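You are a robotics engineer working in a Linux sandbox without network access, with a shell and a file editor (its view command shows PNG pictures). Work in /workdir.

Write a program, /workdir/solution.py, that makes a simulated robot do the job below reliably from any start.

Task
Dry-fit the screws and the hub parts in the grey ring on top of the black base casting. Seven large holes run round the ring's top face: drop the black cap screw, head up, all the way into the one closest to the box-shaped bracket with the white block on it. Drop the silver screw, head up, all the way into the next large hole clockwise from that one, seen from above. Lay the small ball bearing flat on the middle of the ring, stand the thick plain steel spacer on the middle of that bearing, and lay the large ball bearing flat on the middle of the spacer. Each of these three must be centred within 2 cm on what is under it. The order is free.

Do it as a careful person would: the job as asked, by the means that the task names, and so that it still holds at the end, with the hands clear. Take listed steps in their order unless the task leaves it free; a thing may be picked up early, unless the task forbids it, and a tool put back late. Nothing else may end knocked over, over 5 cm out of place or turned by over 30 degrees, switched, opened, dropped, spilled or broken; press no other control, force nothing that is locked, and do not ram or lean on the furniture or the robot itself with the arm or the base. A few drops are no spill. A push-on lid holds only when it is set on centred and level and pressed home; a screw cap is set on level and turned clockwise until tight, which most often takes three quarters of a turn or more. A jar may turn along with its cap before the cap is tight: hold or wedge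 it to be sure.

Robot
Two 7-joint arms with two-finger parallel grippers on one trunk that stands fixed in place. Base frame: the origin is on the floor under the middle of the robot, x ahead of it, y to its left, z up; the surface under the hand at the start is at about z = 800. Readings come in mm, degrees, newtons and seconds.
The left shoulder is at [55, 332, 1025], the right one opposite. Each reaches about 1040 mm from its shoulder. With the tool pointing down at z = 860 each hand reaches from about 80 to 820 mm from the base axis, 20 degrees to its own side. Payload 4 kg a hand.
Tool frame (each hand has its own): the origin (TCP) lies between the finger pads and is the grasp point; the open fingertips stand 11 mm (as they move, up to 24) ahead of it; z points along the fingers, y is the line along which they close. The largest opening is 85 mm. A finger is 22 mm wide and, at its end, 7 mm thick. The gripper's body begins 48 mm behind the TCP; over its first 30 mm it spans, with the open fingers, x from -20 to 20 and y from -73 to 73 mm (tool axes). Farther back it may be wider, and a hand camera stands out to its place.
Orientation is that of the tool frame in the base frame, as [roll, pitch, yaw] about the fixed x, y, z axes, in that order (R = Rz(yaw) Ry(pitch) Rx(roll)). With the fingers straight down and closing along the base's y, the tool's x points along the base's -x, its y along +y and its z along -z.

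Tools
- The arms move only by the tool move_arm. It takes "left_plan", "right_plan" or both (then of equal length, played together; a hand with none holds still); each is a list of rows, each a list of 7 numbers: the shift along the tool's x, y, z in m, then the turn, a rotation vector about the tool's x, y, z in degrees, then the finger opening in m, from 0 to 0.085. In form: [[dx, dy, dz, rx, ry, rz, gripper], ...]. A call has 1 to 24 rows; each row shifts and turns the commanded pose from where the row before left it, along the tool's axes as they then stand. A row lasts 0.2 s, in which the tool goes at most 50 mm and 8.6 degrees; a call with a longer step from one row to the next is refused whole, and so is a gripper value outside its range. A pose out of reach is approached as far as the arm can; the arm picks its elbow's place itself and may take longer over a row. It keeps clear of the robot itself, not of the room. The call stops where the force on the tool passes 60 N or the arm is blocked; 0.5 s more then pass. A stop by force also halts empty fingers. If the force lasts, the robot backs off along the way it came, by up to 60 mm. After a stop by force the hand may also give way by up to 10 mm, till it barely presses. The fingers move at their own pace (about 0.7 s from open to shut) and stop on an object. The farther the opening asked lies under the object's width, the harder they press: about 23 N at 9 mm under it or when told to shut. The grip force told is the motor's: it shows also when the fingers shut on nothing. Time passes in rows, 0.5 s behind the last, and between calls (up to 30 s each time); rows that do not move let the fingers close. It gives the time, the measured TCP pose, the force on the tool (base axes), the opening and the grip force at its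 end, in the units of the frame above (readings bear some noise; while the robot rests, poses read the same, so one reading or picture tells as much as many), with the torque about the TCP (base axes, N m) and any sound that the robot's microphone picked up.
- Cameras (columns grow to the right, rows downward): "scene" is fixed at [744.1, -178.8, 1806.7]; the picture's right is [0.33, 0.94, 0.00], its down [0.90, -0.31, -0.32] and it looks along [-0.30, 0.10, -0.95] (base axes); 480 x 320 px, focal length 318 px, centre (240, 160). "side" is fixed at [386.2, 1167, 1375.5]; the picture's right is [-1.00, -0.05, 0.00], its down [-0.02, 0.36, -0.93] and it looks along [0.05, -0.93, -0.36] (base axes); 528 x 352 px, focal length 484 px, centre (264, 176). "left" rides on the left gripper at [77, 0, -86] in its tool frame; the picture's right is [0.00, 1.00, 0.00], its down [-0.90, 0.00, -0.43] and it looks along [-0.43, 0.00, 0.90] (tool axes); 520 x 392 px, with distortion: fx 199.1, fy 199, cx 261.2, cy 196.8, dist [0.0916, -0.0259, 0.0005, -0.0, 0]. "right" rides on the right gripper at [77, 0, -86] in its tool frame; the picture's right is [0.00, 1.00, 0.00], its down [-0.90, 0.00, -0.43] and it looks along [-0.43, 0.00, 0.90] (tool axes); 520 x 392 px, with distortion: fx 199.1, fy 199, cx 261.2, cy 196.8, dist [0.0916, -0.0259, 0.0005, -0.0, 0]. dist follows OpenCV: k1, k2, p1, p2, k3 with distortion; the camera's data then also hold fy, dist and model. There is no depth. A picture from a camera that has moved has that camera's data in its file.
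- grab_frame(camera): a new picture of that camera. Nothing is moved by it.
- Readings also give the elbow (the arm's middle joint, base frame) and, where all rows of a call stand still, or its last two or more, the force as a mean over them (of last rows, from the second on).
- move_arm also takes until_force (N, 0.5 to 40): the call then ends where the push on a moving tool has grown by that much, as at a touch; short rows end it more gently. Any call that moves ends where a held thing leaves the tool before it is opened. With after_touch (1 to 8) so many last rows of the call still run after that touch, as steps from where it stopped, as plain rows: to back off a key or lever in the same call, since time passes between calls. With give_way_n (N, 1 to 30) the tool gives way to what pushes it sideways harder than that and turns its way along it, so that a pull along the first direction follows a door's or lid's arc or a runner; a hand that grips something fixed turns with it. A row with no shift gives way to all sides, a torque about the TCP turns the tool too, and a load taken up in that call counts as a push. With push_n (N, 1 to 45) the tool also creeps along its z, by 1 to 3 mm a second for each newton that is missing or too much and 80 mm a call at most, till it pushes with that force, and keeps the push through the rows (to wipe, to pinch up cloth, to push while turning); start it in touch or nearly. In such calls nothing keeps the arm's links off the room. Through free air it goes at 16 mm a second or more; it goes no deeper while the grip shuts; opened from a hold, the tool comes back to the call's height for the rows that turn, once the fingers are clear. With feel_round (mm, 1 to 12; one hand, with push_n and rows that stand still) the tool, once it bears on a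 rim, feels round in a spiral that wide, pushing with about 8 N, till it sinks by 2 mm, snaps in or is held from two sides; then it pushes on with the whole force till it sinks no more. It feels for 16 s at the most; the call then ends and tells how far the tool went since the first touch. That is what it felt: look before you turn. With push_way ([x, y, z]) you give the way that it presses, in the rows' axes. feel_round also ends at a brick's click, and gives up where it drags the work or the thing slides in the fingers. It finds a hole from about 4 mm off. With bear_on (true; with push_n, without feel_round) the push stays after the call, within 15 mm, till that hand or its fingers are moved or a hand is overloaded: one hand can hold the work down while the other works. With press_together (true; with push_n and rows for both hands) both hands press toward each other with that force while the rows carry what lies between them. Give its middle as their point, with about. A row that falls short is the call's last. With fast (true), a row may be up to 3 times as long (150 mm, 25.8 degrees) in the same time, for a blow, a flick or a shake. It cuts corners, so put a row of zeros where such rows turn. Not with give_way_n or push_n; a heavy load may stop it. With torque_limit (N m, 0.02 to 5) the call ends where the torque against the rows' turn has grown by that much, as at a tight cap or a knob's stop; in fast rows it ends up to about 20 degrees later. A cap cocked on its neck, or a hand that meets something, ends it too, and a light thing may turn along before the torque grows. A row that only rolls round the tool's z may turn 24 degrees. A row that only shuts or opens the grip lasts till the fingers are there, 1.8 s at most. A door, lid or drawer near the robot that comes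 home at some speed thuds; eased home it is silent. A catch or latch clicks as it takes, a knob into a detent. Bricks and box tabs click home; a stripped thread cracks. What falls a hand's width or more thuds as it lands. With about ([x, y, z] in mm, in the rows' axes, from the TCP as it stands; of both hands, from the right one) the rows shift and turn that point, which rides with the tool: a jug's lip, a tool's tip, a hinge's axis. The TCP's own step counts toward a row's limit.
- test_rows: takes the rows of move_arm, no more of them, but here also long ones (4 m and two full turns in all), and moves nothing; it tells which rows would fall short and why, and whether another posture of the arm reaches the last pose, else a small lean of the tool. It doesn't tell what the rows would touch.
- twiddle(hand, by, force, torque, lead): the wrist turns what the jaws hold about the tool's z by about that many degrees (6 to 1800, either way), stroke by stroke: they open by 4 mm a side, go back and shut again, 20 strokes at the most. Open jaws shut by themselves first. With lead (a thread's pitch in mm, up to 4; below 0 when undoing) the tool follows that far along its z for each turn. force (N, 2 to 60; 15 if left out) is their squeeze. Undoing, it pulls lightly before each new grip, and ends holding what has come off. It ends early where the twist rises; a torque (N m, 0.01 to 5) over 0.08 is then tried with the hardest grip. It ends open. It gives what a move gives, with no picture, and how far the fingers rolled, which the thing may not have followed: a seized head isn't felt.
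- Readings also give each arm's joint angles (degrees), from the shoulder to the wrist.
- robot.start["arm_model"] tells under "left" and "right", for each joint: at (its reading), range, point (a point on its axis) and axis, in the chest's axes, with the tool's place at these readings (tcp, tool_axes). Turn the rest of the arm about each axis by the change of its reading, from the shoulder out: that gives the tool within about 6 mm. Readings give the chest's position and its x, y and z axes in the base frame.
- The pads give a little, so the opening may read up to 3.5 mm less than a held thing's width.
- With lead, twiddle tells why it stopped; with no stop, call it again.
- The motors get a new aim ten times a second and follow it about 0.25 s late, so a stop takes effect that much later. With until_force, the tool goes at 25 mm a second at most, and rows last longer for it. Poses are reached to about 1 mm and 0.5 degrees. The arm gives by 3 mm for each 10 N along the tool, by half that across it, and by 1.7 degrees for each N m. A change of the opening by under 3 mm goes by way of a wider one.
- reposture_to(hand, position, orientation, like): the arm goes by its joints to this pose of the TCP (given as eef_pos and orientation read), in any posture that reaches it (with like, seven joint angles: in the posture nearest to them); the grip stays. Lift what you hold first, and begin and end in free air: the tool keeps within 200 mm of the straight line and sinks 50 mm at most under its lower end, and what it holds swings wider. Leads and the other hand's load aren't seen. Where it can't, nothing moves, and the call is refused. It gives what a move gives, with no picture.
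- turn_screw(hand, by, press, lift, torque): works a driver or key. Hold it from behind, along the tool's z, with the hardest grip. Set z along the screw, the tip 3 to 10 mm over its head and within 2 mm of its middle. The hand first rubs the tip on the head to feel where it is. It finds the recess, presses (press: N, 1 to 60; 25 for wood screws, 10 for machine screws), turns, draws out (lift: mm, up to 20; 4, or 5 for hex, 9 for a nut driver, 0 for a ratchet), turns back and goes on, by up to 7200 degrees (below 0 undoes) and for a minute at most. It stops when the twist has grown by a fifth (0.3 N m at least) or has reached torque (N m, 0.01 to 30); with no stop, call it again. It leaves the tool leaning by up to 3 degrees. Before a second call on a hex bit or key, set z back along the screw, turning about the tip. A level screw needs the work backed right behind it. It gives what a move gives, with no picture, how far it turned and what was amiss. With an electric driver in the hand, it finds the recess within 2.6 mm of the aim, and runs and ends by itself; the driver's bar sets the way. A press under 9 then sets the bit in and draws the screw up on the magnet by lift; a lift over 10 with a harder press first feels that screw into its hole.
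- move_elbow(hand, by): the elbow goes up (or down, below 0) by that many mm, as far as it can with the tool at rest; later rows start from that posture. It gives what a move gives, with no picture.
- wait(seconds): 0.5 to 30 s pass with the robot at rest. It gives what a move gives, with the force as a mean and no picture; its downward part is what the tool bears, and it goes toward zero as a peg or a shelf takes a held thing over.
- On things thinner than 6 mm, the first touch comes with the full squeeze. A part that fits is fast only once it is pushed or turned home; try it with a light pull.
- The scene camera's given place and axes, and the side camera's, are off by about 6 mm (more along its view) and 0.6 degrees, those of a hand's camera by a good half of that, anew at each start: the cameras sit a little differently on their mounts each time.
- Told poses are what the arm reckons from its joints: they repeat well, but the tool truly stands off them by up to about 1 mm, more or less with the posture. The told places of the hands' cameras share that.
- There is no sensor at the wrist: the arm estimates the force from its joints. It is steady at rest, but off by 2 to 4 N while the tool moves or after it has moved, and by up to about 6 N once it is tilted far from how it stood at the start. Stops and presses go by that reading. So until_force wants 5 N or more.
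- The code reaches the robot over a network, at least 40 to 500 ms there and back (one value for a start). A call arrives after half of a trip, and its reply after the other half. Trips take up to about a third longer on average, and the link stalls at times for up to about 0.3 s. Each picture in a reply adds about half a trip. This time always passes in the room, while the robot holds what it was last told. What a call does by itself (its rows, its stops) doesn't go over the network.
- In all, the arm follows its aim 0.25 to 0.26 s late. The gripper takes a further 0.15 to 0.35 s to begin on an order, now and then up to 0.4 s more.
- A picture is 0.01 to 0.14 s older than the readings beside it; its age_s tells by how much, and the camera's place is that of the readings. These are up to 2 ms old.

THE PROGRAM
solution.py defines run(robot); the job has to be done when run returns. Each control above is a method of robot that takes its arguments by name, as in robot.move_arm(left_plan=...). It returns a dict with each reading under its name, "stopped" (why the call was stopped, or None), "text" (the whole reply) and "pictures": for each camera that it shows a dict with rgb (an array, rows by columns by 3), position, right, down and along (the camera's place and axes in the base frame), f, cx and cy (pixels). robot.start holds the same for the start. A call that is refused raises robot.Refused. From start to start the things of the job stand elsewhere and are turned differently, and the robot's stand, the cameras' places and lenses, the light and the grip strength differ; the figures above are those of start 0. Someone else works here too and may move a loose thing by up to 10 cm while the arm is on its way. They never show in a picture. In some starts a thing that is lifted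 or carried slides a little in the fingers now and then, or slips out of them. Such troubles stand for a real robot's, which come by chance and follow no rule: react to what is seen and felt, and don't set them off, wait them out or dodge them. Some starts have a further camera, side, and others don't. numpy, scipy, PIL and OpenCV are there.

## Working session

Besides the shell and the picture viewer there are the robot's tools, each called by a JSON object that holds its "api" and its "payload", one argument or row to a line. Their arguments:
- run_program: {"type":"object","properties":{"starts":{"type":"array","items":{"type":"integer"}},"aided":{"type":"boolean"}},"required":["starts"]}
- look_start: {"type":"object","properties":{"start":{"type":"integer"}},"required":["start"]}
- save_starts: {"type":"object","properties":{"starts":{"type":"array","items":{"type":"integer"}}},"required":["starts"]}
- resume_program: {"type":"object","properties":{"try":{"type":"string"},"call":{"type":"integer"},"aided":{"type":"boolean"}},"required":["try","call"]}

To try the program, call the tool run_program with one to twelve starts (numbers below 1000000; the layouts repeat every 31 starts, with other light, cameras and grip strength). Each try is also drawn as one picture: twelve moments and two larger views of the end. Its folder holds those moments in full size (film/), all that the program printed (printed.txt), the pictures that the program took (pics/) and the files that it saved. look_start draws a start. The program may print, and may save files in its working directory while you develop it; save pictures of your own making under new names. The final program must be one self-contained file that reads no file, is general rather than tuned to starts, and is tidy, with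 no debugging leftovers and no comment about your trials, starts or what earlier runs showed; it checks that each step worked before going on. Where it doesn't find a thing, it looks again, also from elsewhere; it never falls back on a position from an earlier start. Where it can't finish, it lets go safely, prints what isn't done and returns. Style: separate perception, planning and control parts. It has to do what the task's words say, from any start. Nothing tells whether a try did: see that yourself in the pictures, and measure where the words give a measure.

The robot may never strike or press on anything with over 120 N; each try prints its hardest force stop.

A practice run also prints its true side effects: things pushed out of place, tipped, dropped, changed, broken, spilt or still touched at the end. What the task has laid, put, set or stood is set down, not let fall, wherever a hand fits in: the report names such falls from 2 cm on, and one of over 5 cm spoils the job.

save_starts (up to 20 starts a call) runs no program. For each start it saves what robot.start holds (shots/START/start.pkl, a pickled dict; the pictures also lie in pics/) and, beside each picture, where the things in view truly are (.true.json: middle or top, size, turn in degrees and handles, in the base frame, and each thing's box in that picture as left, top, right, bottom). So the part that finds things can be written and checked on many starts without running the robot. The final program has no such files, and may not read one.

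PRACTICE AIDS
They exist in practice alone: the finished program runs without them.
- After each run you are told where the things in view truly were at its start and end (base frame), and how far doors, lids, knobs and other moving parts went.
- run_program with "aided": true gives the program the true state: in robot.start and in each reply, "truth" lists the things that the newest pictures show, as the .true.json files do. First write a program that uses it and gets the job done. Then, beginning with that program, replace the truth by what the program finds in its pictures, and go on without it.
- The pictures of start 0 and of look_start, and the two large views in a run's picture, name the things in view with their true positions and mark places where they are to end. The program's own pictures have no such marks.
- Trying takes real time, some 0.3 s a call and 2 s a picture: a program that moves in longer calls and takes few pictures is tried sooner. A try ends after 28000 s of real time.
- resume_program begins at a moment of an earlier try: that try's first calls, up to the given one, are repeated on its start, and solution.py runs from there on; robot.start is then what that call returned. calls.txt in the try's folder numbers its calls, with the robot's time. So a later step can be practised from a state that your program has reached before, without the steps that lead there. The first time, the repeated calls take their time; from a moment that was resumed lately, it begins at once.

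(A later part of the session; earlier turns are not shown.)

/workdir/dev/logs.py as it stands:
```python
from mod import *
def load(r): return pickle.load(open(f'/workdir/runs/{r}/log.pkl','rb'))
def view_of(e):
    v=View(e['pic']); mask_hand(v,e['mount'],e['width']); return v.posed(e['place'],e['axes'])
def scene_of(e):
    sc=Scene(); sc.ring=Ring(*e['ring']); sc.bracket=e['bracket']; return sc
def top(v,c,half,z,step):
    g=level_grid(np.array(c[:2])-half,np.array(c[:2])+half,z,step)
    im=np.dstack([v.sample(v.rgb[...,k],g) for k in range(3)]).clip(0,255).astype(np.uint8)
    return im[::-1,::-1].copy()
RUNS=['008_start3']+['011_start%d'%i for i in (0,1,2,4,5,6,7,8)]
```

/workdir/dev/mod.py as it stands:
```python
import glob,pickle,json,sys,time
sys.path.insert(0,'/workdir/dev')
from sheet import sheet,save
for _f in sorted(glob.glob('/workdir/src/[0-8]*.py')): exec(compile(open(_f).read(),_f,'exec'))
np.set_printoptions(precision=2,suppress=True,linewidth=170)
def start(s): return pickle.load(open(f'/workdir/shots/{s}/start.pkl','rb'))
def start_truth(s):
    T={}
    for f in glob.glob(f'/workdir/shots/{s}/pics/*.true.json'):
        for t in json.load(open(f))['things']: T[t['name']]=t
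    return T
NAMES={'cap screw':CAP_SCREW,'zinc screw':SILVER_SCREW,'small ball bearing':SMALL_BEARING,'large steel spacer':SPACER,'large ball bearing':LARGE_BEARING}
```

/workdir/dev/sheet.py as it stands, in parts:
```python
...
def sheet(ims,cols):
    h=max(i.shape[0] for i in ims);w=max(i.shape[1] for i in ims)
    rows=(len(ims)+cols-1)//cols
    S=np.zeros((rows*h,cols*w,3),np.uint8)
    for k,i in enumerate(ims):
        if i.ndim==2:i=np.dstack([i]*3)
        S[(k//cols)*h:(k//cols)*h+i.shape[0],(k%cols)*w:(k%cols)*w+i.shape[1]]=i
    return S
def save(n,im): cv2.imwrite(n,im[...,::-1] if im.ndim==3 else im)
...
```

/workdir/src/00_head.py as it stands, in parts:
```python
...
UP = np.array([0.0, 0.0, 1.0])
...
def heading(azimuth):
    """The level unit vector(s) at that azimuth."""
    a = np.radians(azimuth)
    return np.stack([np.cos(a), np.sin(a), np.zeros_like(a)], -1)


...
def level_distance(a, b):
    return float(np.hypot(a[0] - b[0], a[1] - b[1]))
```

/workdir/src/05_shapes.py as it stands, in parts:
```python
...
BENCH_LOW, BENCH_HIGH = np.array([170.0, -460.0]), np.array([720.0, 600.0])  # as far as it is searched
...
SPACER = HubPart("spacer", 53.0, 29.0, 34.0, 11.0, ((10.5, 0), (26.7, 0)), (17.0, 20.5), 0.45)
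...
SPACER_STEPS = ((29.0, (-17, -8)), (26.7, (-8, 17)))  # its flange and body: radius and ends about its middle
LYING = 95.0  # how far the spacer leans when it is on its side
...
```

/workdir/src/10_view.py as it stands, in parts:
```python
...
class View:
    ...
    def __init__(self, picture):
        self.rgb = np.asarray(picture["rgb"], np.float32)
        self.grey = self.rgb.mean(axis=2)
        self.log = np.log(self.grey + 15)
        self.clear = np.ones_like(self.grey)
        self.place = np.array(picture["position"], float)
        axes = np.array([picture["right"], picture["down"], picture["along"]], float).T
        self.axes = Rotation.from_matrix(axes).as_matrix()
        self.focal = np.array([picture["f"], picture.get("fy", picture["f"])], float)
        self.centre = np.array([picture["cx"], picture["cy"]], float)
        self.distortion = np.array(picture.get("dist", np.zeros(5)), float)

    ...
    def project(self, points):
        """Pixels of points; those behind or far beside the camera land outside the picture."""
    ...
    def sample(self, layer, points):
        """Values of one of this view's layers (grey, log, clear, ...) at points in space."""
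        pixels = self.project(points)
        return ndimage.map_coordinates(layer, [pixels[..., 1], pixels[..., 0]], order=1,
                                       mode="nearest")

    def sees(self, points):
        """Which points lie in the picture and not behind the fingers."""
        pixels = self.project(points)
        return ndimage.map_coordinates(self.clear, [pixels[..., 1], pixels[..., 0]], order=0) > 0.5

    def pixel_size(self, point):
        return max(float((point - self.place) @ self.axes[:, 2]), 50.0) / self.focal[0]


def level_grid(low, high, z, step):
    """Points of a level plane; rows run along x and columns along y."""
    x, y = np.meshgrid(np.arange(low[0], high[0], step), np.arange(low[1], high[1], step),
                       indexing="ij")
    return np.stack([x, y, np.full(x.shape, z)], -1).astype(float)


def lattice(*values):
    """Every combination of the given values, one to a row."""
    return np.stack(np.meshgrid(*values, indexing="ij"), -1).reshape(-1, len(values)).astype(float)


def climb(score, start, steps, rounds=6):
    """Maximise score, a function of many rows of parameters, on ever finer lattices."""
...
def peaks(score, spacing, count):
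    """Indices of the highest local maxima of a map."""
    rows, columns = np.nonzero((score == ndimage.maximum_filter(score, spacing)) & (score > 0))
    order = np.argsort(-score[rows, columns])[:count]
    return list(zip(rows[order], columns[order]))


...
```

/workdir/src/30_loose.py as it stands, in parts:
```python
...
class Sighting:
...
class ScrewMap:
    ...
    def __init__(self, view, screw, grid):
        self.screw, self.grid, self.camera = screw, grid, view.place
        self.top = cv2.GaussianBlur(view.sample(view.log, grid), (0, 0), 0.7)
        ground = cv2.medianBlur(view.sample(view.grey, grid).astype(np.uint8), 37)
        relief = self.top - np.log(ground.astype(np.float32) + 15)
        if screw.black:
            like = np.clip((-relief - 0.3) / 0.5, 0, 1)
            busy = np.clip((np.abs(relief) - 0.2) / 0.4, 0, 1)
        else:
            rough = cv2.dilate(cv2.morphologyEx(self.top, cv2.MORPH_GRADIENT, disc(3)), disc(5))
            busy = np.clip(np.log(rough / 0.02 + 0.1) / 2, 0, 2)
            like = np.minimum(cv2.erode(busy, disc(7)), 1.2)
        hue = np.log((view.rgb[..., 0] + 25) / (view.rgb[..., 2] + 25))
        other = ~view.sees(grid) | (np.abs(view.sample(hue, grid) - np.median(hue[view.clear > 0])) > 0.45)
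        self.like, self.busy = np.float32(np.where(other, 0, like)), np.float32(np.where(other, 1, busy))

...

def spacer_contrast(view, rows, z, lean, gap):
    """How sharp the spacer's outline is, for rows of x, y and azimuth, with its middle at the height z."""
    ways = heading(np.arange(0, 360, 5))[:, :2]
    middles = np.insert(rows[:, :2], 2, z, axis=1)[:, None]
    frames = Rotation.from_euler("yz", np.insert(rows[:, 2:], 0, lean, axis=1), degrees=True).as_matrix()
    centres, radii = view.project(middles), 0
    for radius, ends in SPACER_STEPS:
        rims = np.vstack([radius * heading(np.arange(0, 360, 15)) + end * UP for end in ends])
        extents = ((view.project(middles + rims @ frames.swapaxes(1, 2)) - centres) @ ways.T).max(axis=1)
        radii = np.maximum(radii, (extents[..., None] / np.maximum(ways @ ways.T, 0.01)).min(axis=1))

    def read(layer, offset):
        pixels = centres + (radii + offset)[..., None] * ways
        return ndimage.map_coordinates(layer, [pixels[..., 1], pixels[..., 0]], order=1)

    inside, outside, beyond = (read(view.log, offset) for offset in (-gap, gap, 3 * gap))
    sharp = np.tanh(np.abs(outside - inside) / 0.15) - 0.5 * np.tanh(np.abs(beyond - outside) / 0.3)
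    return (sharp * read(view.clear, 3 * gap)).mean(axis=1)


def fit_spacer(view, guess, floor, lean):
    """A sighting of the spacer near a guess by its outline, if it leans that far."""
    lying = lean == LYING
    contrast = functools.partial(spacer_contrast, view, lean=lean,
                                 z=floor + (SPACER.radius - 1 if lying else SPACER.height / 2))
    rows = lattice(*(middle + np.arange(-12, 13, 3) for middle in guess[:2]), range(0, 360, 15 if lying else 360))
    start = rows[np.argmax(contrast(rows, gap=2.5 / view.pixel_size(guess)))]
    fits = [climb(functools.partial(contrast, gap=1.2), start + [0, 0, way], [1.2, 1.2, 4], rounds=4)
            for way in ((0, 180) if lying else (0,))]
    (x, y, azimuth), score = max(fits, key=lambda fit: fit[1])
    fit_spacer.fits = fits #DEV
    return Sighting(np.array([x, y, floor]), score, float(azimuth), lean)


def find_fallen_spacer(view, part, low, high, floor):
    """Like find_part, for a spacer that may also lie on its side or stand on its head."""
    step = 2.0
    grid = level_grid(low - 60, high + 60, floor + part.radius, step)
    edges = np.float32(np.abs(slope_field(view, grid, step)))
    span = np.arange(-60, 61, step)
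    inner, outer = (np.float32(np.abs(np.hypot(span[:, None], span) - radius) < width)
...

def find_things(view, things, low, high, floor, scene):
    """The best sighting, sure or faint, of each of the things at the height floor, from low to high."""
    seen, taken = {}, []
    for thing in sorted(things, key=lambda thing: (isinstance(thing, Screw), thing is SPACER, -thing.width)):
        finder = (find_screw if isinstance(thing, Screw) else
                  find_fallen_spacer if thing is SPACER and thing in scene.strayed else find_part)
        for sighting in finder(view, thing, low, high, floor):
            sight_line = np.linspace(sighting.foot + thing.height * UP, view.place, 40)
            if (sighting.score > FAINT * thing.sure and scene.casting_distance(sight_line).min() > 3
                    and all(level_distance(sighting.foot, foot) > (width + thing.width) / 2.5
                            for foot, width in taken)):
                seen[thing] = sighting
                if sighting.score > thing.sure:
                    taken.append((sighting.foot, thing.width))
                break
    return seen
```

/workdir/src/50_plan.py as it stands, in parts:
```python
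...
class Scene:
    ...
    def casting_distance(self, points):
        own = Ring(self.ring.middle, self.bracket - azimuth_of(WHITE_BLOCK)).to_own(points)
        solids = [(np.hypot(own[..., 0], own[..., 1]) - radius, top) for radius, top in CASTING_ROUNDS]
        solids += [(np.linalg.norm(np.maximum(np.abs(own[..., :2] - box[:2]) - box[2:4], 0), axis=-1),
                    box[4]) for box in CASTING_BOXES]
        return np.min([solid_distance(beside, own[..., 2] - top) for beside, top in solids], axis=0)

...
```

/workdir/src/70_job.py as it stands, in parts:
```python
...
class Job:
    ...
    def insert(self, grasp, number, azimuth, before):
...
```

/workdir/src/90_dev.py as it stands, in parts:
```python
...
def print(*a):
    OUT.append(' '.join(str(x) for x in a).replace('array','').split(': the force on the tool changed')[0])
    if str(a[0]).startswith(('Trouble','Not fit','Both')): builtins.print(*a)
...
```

View /tmp/s.png

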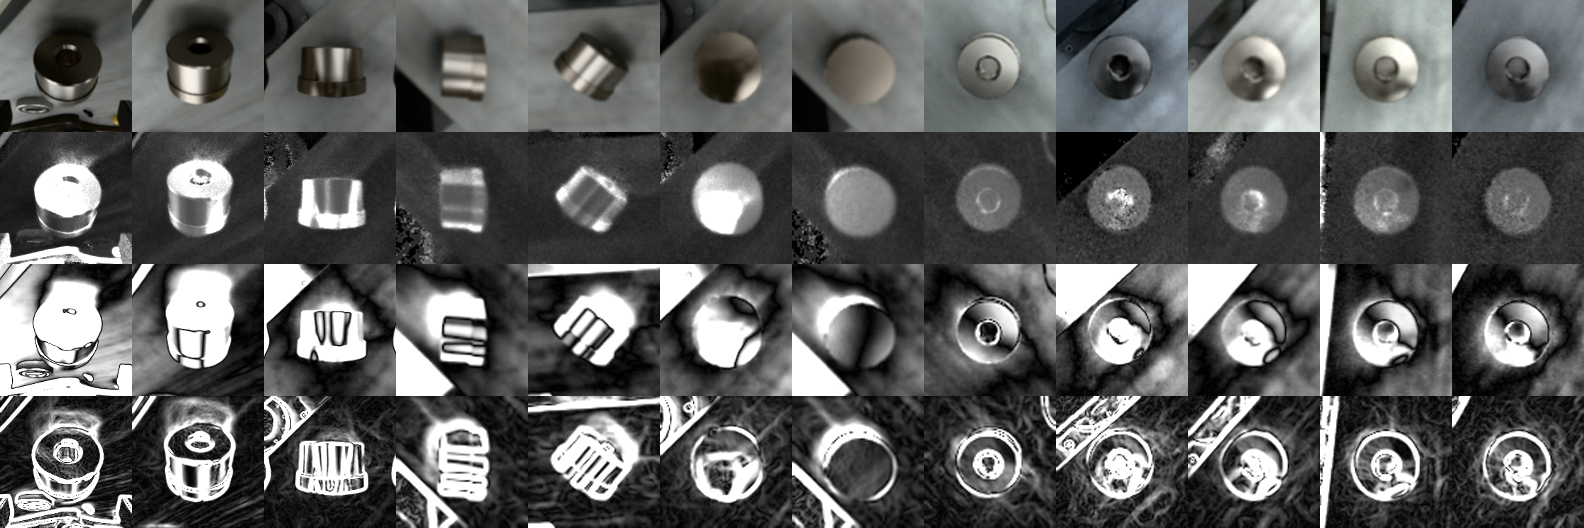

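```bash
cd /workdir && python - <<'E'
s=open('src/10_view.py').read()
s=s.replace('''        self.clear = np.ones_like(self.grey)
''','''        self.warmth = np.log((self.rgb[..., 0] + 15) / (self.rgb[..., 2] + 15))
        self.clear = np.ones_like(self.grey)
''')
open('src/10_view.py','w').write(s)
s=open('src/30_loose.py').read()
s=s.replace('''        hue = np.log((view.rgb[..., 0] + 25) / (view.rgb[..., 2] + 25))
        other = ~view.sees(grid) | (np.abs(view.sample(hue, grid) - np.median(hue[view.clear > 0])) > 0.45)
''','''        tint = view.sample(view.warmth, grid) - np.median(view.warmth[view.clear > 0])
        other = ~view.sees(grid) | (np.abs(tint) > 0.5)
''')
a=s.index('def spacer_contrast'); b=s.index('def find_things')
s=s[:a]+'''def spacer_contrast(view, rows, z, lean, gap):
    """How well the spacer's outline bounds a warm tint, for rows of x, y, azimuth of its middle at z."""
    ways = heading(np.arange(0, 360, 5))[:, :2]
    middles = np.insert(rows[:, :2], 2, z, axis=1)[:, None]
    frames = Rotation.from_euler("yz", np.insert(rows[:, 2:], 0, lean, axis=1), degrees=True).as_matrix()
    centres, radii = view.project(middles), 0
    for radius, ends in SPACER_STEPS:
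        rims = np.vstack([radius * heading(np.arange(0, 360, 15)) + end * UP for end in ends])
        extents = ((view.project(middles + rims @ frames.swapaxes(1, 2)) - centres) @ ways.T).max(axis=1)
        radii = np.maximum(radii, (extents[..., None] / np.maximum(ways @ ways.T, 0.01)).min(axis=1))

    def read(layer, offset):
        pixels = centres + (radii + offset)[..., None] * ways
        return ndimage.map_coordinates(layer, [pixels[..., 1], pixels[..., 0]], order=1)

    inside, outside, beyond = (read(view.warmth, offset) for offset in (-gap, gap, 2 * gap + 3))
    ground = np.median(beyond, axis=1, keepdims=True)
    warm = np.clip((inside - ground) / 0.08, -1, 1) * (inside - ground < 0.7)
    return ((warm - np.clip((outside - ground) / 0.12, 0, 1)) * read(view.clear, gap)).mean(axis=1)


def fit_spacer(view, guess, floor, lean):
    """A sighting of the spacer near a guess by its outline, if it leans that far."""
    lying = lean == LYING
    contrast = functools.partial(spacer_contrast, view, lean=lean,
                                 z=floor + (SPACER.radius - 1 if lying else SPACER.height / 2))
    rows = lattice(*(middle + np.arange(-12, 13, 3) for middle in guess[:2]), range(0, 360, 15 if lying else 360))
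    start = rows[np.argmax(contrast(rows, gap=2.5 / view.pixel_size(guess)))]
    fits = [climb(functools.partial(contrast, gap=1.5), start + [0, 0, way], [1.5, 1.5, 4], rounds=4)
            for way in ((0, 180) if lying else (0,))]
    (x, y, azimuth), score = max(fits, key=lambda fit: fit[1])
    fit_spacer.fits = fits #DEV
    return Sighting(np.array([x, y, floor]), score, float(azimuth), lean)


def find_spacer(view, spacer, low, high, floor):
    """Sightings, best first, of the spacer upright, on its side or on its head, from low to high."""
    step = 2.0
    grid = level_grid(low - 50, high + 50, floor + 0.7 * spacer.height, step)
    warmth = view.sample(view.warmth, grid)
    ground = cv2.medianBlur(np.clip(128 + 200 * warmth, 0, 255).astype(np.uint8), 71) / 200 - 0.64
    warm = np.float32(np.clip((warmth - ground) / 0.08, 0, 1) * view.sees(grid))
    span = np.arange(-60, 61, step)
    radius = np.hypot(span[:, None], span)
    body, margin = np.float32(radius < 25), np.float32((radius > 44) & (radius < 60))
    blobs = cv2.filter2D(warm, -1, body / body.sum() - 1.5 * margin / margin.sum())
    sightings = [fit_spacer(view, grid[index], floor, lean)
                 for index in peaks(cv2.blur(blobs, (5, 5)) - 0.3, 25, 4) for lean in (0.0, LYING, 180.0)]
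    return sorted(sightings, key=lambda sighting: -sighting.score)


'''+s[b:]
s=s.replace('''        finder = (find_screw if isinstance(thing, Screw) else
                  find_fallen_spacer if thing is SPACER and thing in scene.strayed else find_part)
''','''        finder = find_screw if isinstance(thing, Screw) else find_spacer if thing is SPACER else find_part
''')
open('src/30_loose.py','w').write(s)
E
cat > dev/ev_spacer.py <<'E'
import sys; sys.path.insert(0,'/workdir/dev')
from logs import *
false=[]
for r in sys.argv[1:]:
  for i,e in enumerate(load(r)):
    if 'glance' not in e['who']: continue
    v=view_of(e); sc=scene_of(e)
    f=find_spacer(v,SPACER,BENCH_LOW,BENCH_HIGH,800.)
    T=e['truth'].get('large steel spacer') if e['truth'] else dict(centre=[299,204,817.],tilt=180)
    c=np.array(T['centre']) if T else np.zeros(3)
    hit=[s for s in f if level_distance(s.foot,c)<25]
    false+=[(round(s.score,2),r,i,s.foot[:2].round(),s.lean) for s in f if level_distance(s.foot,c)>25 and sc.casting_distance(np.linspace(s.foot+34*UP,v.place,40)).min()>3][:1]
    if T and c[2]<850 and v.sees(c+35*heading(np.arange(0,360,45))).all():
        print(r[4:],i,'px%.1f'%v.pixel_size(c),T['tilt'],hit and (hit[0].foot-c)[:2].round(),hit and hit[0].lean==LYING and round(hit[0].azimuth) or '',[(round(s.score,2),int(s.lean)) for s in hit[:2]])
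false.sort(key=lambda f:-f[0]); print(*false[:5],sep='\n')
E
python dev/ev_spacer.py 014_start6 008_start3 011_start0 011_start4 > /tmp/o1 & python dev/ev_spacer.py 011_start1 011_start2 011_start5 011_start7 > /tmp/o2; wait; cat /tmp/o1 /tmp/o2| sed 's/array//g; s/start//'
```

```text
6 2 px1.4 0 [-1.  2.]  [(0.87, 0), (0.8, 180)]
6 3 px1.2 0 [-0.  1.]  [(0.77, 180), (0.76, 0)]
6 5 px1.2 0 [0. 0.]  [(0.68, 180), (0.68, 0)]
6 6 px0.8 0 [-2.  0.]  [(0.59, 0), (0.5, 180)]
6 7 px0.8 0 [ 3. -2.]  [(0.61, 0), (0.5, 180)]
6 8 px0.6 95 [0. 1.] 137 [(0.5, 95), (0.35, 180)]
6 9 px0.8 95 [1. 1.] 136 [(0.69, 95), (0.49, 180)]
6 10 px1.0 95 [0. 0.] 135 [(0.77, 95), (0.5, 0)]
6 11 px1.1 95 [ 9. -6.] 138 [(0.59, 95), (0.42, 0)]
6 12 px0.8 95 [-4.  6.] 314 [(0.55, 95), (0.34, 0)]
6 13 px1.1 95 [ 8. -6.] 136 [(0.58, 95), (0.43, 0)]
6 14 px1.5 95 [ 6. -8.] 136 [(0.62, 95), (0.42, 0)]
6 15 px1.3 95 [ 6. -3.] 135 [(0.6, 95), (0.37, 0)]
6 16 px1.4 95 [-0. -1.] 320 [(0.65, 95), (0.56, 0)]
6 17 px0.8 95 [-8.  9.] 315 [(0.52, 95), (0.36, 0)]
6 18 px0.7 180 [-0.  1.]  [(0.58, 180), (0.44, 0)]
6 19 px0.8 180 [-1.  2.]  [(0.67, 180), (0.51, 95)]
6 20 px1.1 180 [0. 2.]  [(0.63, 180), (0.56, 0)]
6 21 px1.1 180 [-1.  2.]  [(0.7, 180), (0.53, 0)]
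6 22 px0.8 180 [1. 1.]  [(0.62, 180), (0.39, 0)]
6 23 px1.1 180 [-1.  1.]  [(0.72, 180), (0.51, 0)]
6 24 px1.5 180 [-0. -0.]  [(0.78, 180), (0.69, 0)]
6 25 px1.4 180 [2. 2.]  [(0.7, 180), (0.6, 0)]
6 26 px1.5 180 [ 0. -1.] 296 [(0.56, 95), (0.53, 180)]
3 9 px1.5 0 [-2.  3.]  [(0.79, 0), (0.67, 180)]
3 21 px1.2 0 [-2. -1.]  [(0.69, 0), (0.61, 180)]
3 22 px0.8 0 [-2.  0.]  [(0.51, 0), (0.48, 95)]
0 2 px1.4 0 [-1.  1.]  [(0.85, 0), (0.79, 180)]
0 9 px1.3 0 [0. 1.]  [(0.85, 0), (0.73, 180)]
0 15 px1.4 0 [-0.  1.]  [(0.87, 0), (0.82, 180)]
0 16 px1.3 0 [-1.  0.]  [(0.89, 0), (0.81, 180)]
0 22 px1.2 0 [-0.  0.]  [(0.7, 0), (0.57, 180)]
0 23 px0.8 0 [-0. -0.]  [(0.66, 0), (0.42, 180)]
0 24 px1.5 0 [0. 1.]  [(0.88, 0), (0.81, 180)]
0 25 px1.2 0 [-0. -0.]  [(0.75, 0), (0.51, 180)]
0 26 px0.8 0 [-0. -2.]  [(0.69, 0), (0.43, 95)]
4 20 px1.5 0 [-0.  1.]  [(0.85, 0), (0.82, 180)]
4 21 px1.2 0 [ 0. -1.]  [(0.8, 0), (0.61, 180)]
4 22 px0.8 0 [-1. -1.]  [(0.66, 0), (0.46, 95)]
(0.68, '008_3', 2, ([637.,  83.]), 95.0)
(0.62, '011_0', 24, ([658., 142.]), 95.0)
(0.61, '011_0', 2, ([658., 141.]), 95.0)
(0.6, '014_6', 2, ([685.,  85.]), 95.0)
(0.59, '011_0', 15, ([658., 142.]), 95.0)
1 25 px1.7 0 [-2. -1.]  [(0.71, 0), (0.59, 180)]
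1 26 px1.2 0 [-1. -1.]  [(0.83, 0), (0.53, 180)]
1 27 px0.8 0 [-1. -1.]  [(0.65, 0), (0.57, 95)]
1 29 px1.7 0 [-2. -1.]  [(0.68, 0), (0.63, 95)]
1 30 px1.2 0 [-2. -1.]  [(0.82, 0), (0.54, 180)]
1 31 px0.8 0 [-0. -2.]  [(0.65, 0), (0.45, 95)]
2 25 px1.6 0 [-1.  1.]  [(0.56, 180), (0.56, 95)]
2 26 px1.2 0 [ 0. -1.]  [(0.75, 0), (0.57, 180)]
2 27 px0.9 0 [ 1. -0.]  [(0.69, 0), (0.47, 95)]
2 29 px1.6 0 [-2.  0.]  [(0.59, 180), (0.58, 95)]
2 30 px1.2 0 [ 1. -1.]  [(0.76, 0), (0.54, 180)]
2 31 px0.9 0 [ 0. -1.]  [(0.7, 0), (0.47, 95)]
2 34 px1.4 0 [-3.  1.]  [(0.67, 180), (0.66, 0)]
2 35 px1.2 0 [-1.  1.]  [(0.55, 0), (0.49, 180)]
2 36 px0.9 0 [-1.  0.]  [(0.47, 0), (0.38, 95)]
5 16 px1.6 0 [-1. -3.]  [(0.84, 0), (0.76, 180)]
5 17 px1.4 0 [-1. -2.]  [(0.83, 0), (0.73, 180)]
5 18 px1.4 0 [-1. -2.]  [(0.85, 0), (0.74, 180)]
5 19 px1.4 0 [-2. -1.]  [(0.72, 0), (0.6, 180)]
5 24 px1.2 0 [ 1. -2.]  [(0.81, 0), (0.5, 95)]
5 25 px0.9 0 [ -0. -22.]  [(0.85, 0), (0.42, 180)]
5 26 px1.2 0 [ 1. -3.]  [(0.84, 0), (0.65, 180)]
5 27 px1.2 0 [ 1. -2.]  [(0.82, 0), (0.48, 95)]
5 28 px0.9 0 [ 0. -1.]  [(0.81, 0), (0.44, 95)]
7 2 px1.6 0 [-1. -0.]  [(0.86, 0), (0.82, 180)]
7 15 px1.6 0 [-1.  0.]  [(0.85, 0), (0.81, 180)]
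7 16 px1.5 0 []  []
7 17 px1.3 0 [-1. -3.]  [(0.51, 180), (0.39, 95)]
7 22 px1.2 0 [ 0. -1.]  [(0.63, 180), (0.52, 95)]
7 23 px0.9 0 [ 1. -2.]  [(0.5, 180), (0.47, 95)]
(0.64, '011_2', 2, ([608.,  86.]), 95.0)
(0.64, '011_2', 28, ([608.,  86.]), 95.0)
(0.62, '011_2', 19, ([609.,  86.]), 95.0)
(0.58, '011_2', 32, ([625.,  85.]), 95.0)
(0.58, '011_7', 3, ([605., 142.]), 95.0)
```

```bash
cd /workdir && cat > /tmp/a.py <<'E'
import sys; sys.path.insert(0,'/workdir/dev')
from logs import *
ims=[[],[]]
L=load('014_start6')
E=[(L[i],95) for i in (11,12,14,17)]+[(L[6],0),(load('011_start7')[23],0)]
for e,lean in E:
    c=np.array(e['truth']['large steel spacer']['centre'])
    v=view_of(e); p=v.project(c).round(); h=int(48/v.pixel_size(c)); k=264/(2*h+1)
    im=cv2.getRectSubPix(e['pic']['rgb'],(2*h+1,2*h+1),tuple(map(float,p)))
    f=im.astype(np.float32); hue=np.log((f[...,0]+15)/(f[...,2]+15)); hue-=np.median(hue)
    R=Rotation.from_euler('yz',[lean,135],degrees=True).as_matrix()
    for j,x in enumerate((im,np.dstack([np.clip(hue/.2*200+50,0,255)]*3))):
        o=cv2.resize(x.astype(np.uint8),(264,264),interpolation=cv2.INTER_CUBIC)
        for r,ends in SPACER_STEPS:
            for z in ends:
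                for q in v.project(c+(r*heading(np.arange(0,360,15))+z*UP)@R.T): cv2.circle(o,tuple(((q-p+h+.5)*k).astype(int).tolist()),1,(255,0,0),-1)
        ims[j].append(o)
save('/tmp/s.png',sheet(sum(ims,[]),6))
E
python /tmp/a.py
```

```text
(no output)
```

View /tmp/s.png

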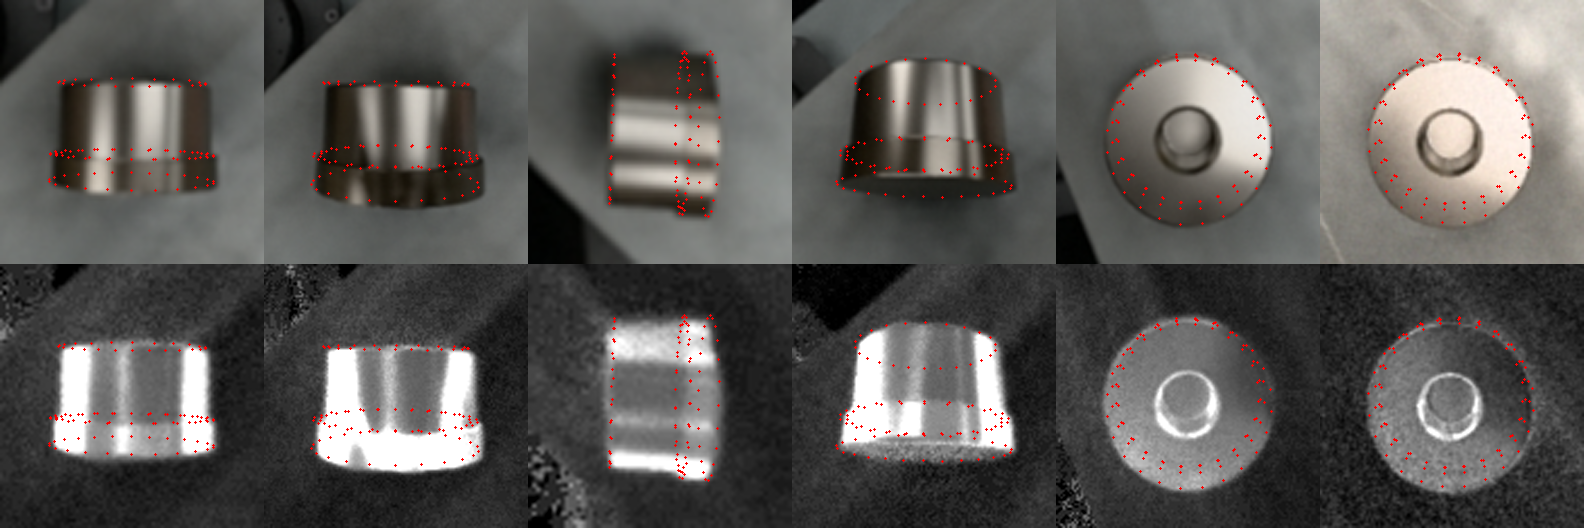

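```bash
cd /workdir && python - <<'E'
s=open('src/30_loose.py').read()
s=s.replace('''        rims = np.vstack([radius * heading(np.arange(0, 360, 15)) + end * UP for end in ends])
''','''        rims = np.vstack([8 * UP] + [radius * heading(np.arange(0, 360, 15)) + end * UP for end in ends])
''')
a=s.index('    inside, outside, beyond = (read(view.warmth'); b=s.index('def fit_spacer')
s=s[:a]+'''    inside, outside, beyond = (read(view.warmth, offset) for offset in (-gap, gap, 2 * gap + 3))
    ground = np.median(beyond, axis=1, keepdims=True)
    step = (inside - outside) / 0.06 + np.abs(read(view.log, gap) - read(view.log, -gap)) / 0.3
    warm = np.clip((inside - ground) / 0.03, 0, 1) * (inside - ground < 0.7)
    spill = np.clip((outside - ground) / np.maximum(inside - ground, 0.08), 0, 1)
    return (np.tanh(step) * warm * (1 - spill ** 2) * read(view.clear, gap)).mean(axis=1)


'''+s[b:]
open('src/30_loose.py','w').write(s)
s=open('dev/ev_spacer.py').read()
s=s.replace("        print(r[4:]","        if T['tilt']==0 and hit and hit[0].lean==0 and hit[0].score>.7 and level_distance(hit[0].foot,c)<4: print('%.2f/%.2f'%(hit[0].score,hit[1].score),end=' '); continue\n        print(r[4:]")
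open('dev/ev_spacer.py','w').write(s)
E
python dev/ev_spacer.py 014_start6 008_start3 011_start0 011_start4 > /tmp/o1 & python dev/ev_spacer.py 011_start1 011_start2 011_start5 011_start7 > /tmp/o2; wait; cat /tmp/o1 /tmp/o2| sed 's/array//g; s/start//'
```

```text
0.92/0.91 6 3 px1.2 0 [-0.  1.]  [(0.88, 180), (0.87, 0)]
6 5 px1.2 0 [-1.  0.]  [(0.82, 180), (0.81, 0)]
0.76/0.64 0.81/0.64 6 8 px0.6 95 [1. 1.] 134 [(0.8, 95), (0.6, 180)]
6 9 px0.8 95 [0. 1.] 135 [(0.91, 95), (0.57, 0)]
6 10 px1.0 95 [0. 1.] 136 [(0.94, 95), (0.71, 0)]
6 11 px1.1 95 [1. 0.] 137 [(0.89, 95), (0.54, 180)]
6 12 px0.8 95 [1. 0.] 134 [(0.86, 95), (0.49, 0)]
6 13 px1.1 95 [-1.  0.] 134 [(0.88, 95), (0.52, 180)]
6 14 px1.5 95 [-1.  1.] 135 [(0.85, 95), (0.65, 0)]
6 15 px1.3 95 [0. 2.] 134 [(0.97, 95), (0.59, 0)]
6 16 px1.4 95 [0. 1.] 135 [(0.94, 95), (0.81, 180)]
6 17 px0.8 95 [1. 0.] 134 [(0.94, 95), (0.51, 0)]
6 18 px0.7 180 [0. 1.]  [(0.9, 180), (0.7, 0)]
6 19 px0.8 180 [-0.  2.]  [(0.88, 180), (0.67, 95)]
6 20 px1.1 180 [0. 2.]  [(0.84, 180), (0.66, 0)]
6 21 px1.1 180 [0. 3.]  [(0.9, 180), (0.64, 0)]
6 22 px0.8 180 [0. 2.]  [(0.92, 180), (0.53, 0)]
6 23 px1.1 180 [-0.  1.]  [(0.91, 180), (0.53, 0)]
6 24 px1.5 180 [-1. -0.]  [(0.92, 180), (0.85, 0)]
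6 25 px1.4 180 [0. 3.]  [(0.81, 180), (0.58, 0)]
6 26 px1.5 180 [-1.  2.]  [(0.79, 180), (0.7, 95)]
3 9 px1.5 0 [-3.  3.]  [(0.95, 0), (0.9, 180)]
0.80/0.80 3 22 px0.8 0 [-2. -1.]  [(0.68, 0), (0.44, 95)]
0 2 px1.4 0 [1. 1.]  [(0.9, 180), (0.9, 0)]
0.96/0.88 0 15 px1.4 0 [1. 1.]  [(0.91, 180), (0.91, 0)]
0.93/0.90 0.90/0.75 0.85/0.50 0.96/0.93 0.92/0.73 0.89/0.48 0.91/0.90 0.90/0.82 0.85/0.54 (0.81, '011_4', 26, ([440., 243.]), 180.0)
(0.62, '014_6', 2, ([572., -28.]), 95.0)
(0.62, '008_3', 25, ([476., 464.]), 95.0)
(0.62, '011_4', 20, ([511., -84.]), 0.0)
(0.61, '014_6', 15, ([230.,  97.]), 95.0)
0.80/0.75 0.92/0.68 0.82/0.54 0.79/0.75 0.91/0.72 0.85/0.58 2 25 px1.6 0 [-3. -1.]  [(0.76, 180), (0.75, 95)]
0.88/0.81 0.88/0.51 2 29 px1.6 0 [-3. -1.]  [(0.8, 180), (0.79, 95)]
0.87/0.78 0.90/0.52 0.85/0.81 0.73/0.64 2 36 px0.9 0 [-0.  0.]  [(0.68, 0), (0.47, 180)]
0.93/0.90 0.92/0.88 0.95/0.88 0.93/0.82 0.90/0.67 5 25 px0.9 0 [ -0. -21.]  [(0.96, 0), (0.52, 180)]
0.96/0.83 0.95/0.66 0.94/0.50 0.93/0.93 0.93/0.93 7 16 px1.5 0 []  []
7 17 px1.3 0 [-1. -3.]  [(0.66, 180), (0.53, 0)]
7 22 px1.2 0 [-0. -0.]  [(0.74, 180), (0.7, 0)]
7 23 px0.9 0 [-1. -1.]  [(0.64, 0), (0.58, 180)]
(0.64, '011_1', 9, ([536., 272.]), 95.0)
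(0.61, '011_1', 34, ([516., 360.]), 95.0)
(0.6, '011_2', 25, ([604.,  89.]), 95.0)
(0.6, '011_5', 9, ([535., 220.]), 95.0)
(0.59, '011_1', 17, ([508., -29.]), 95.0)
```

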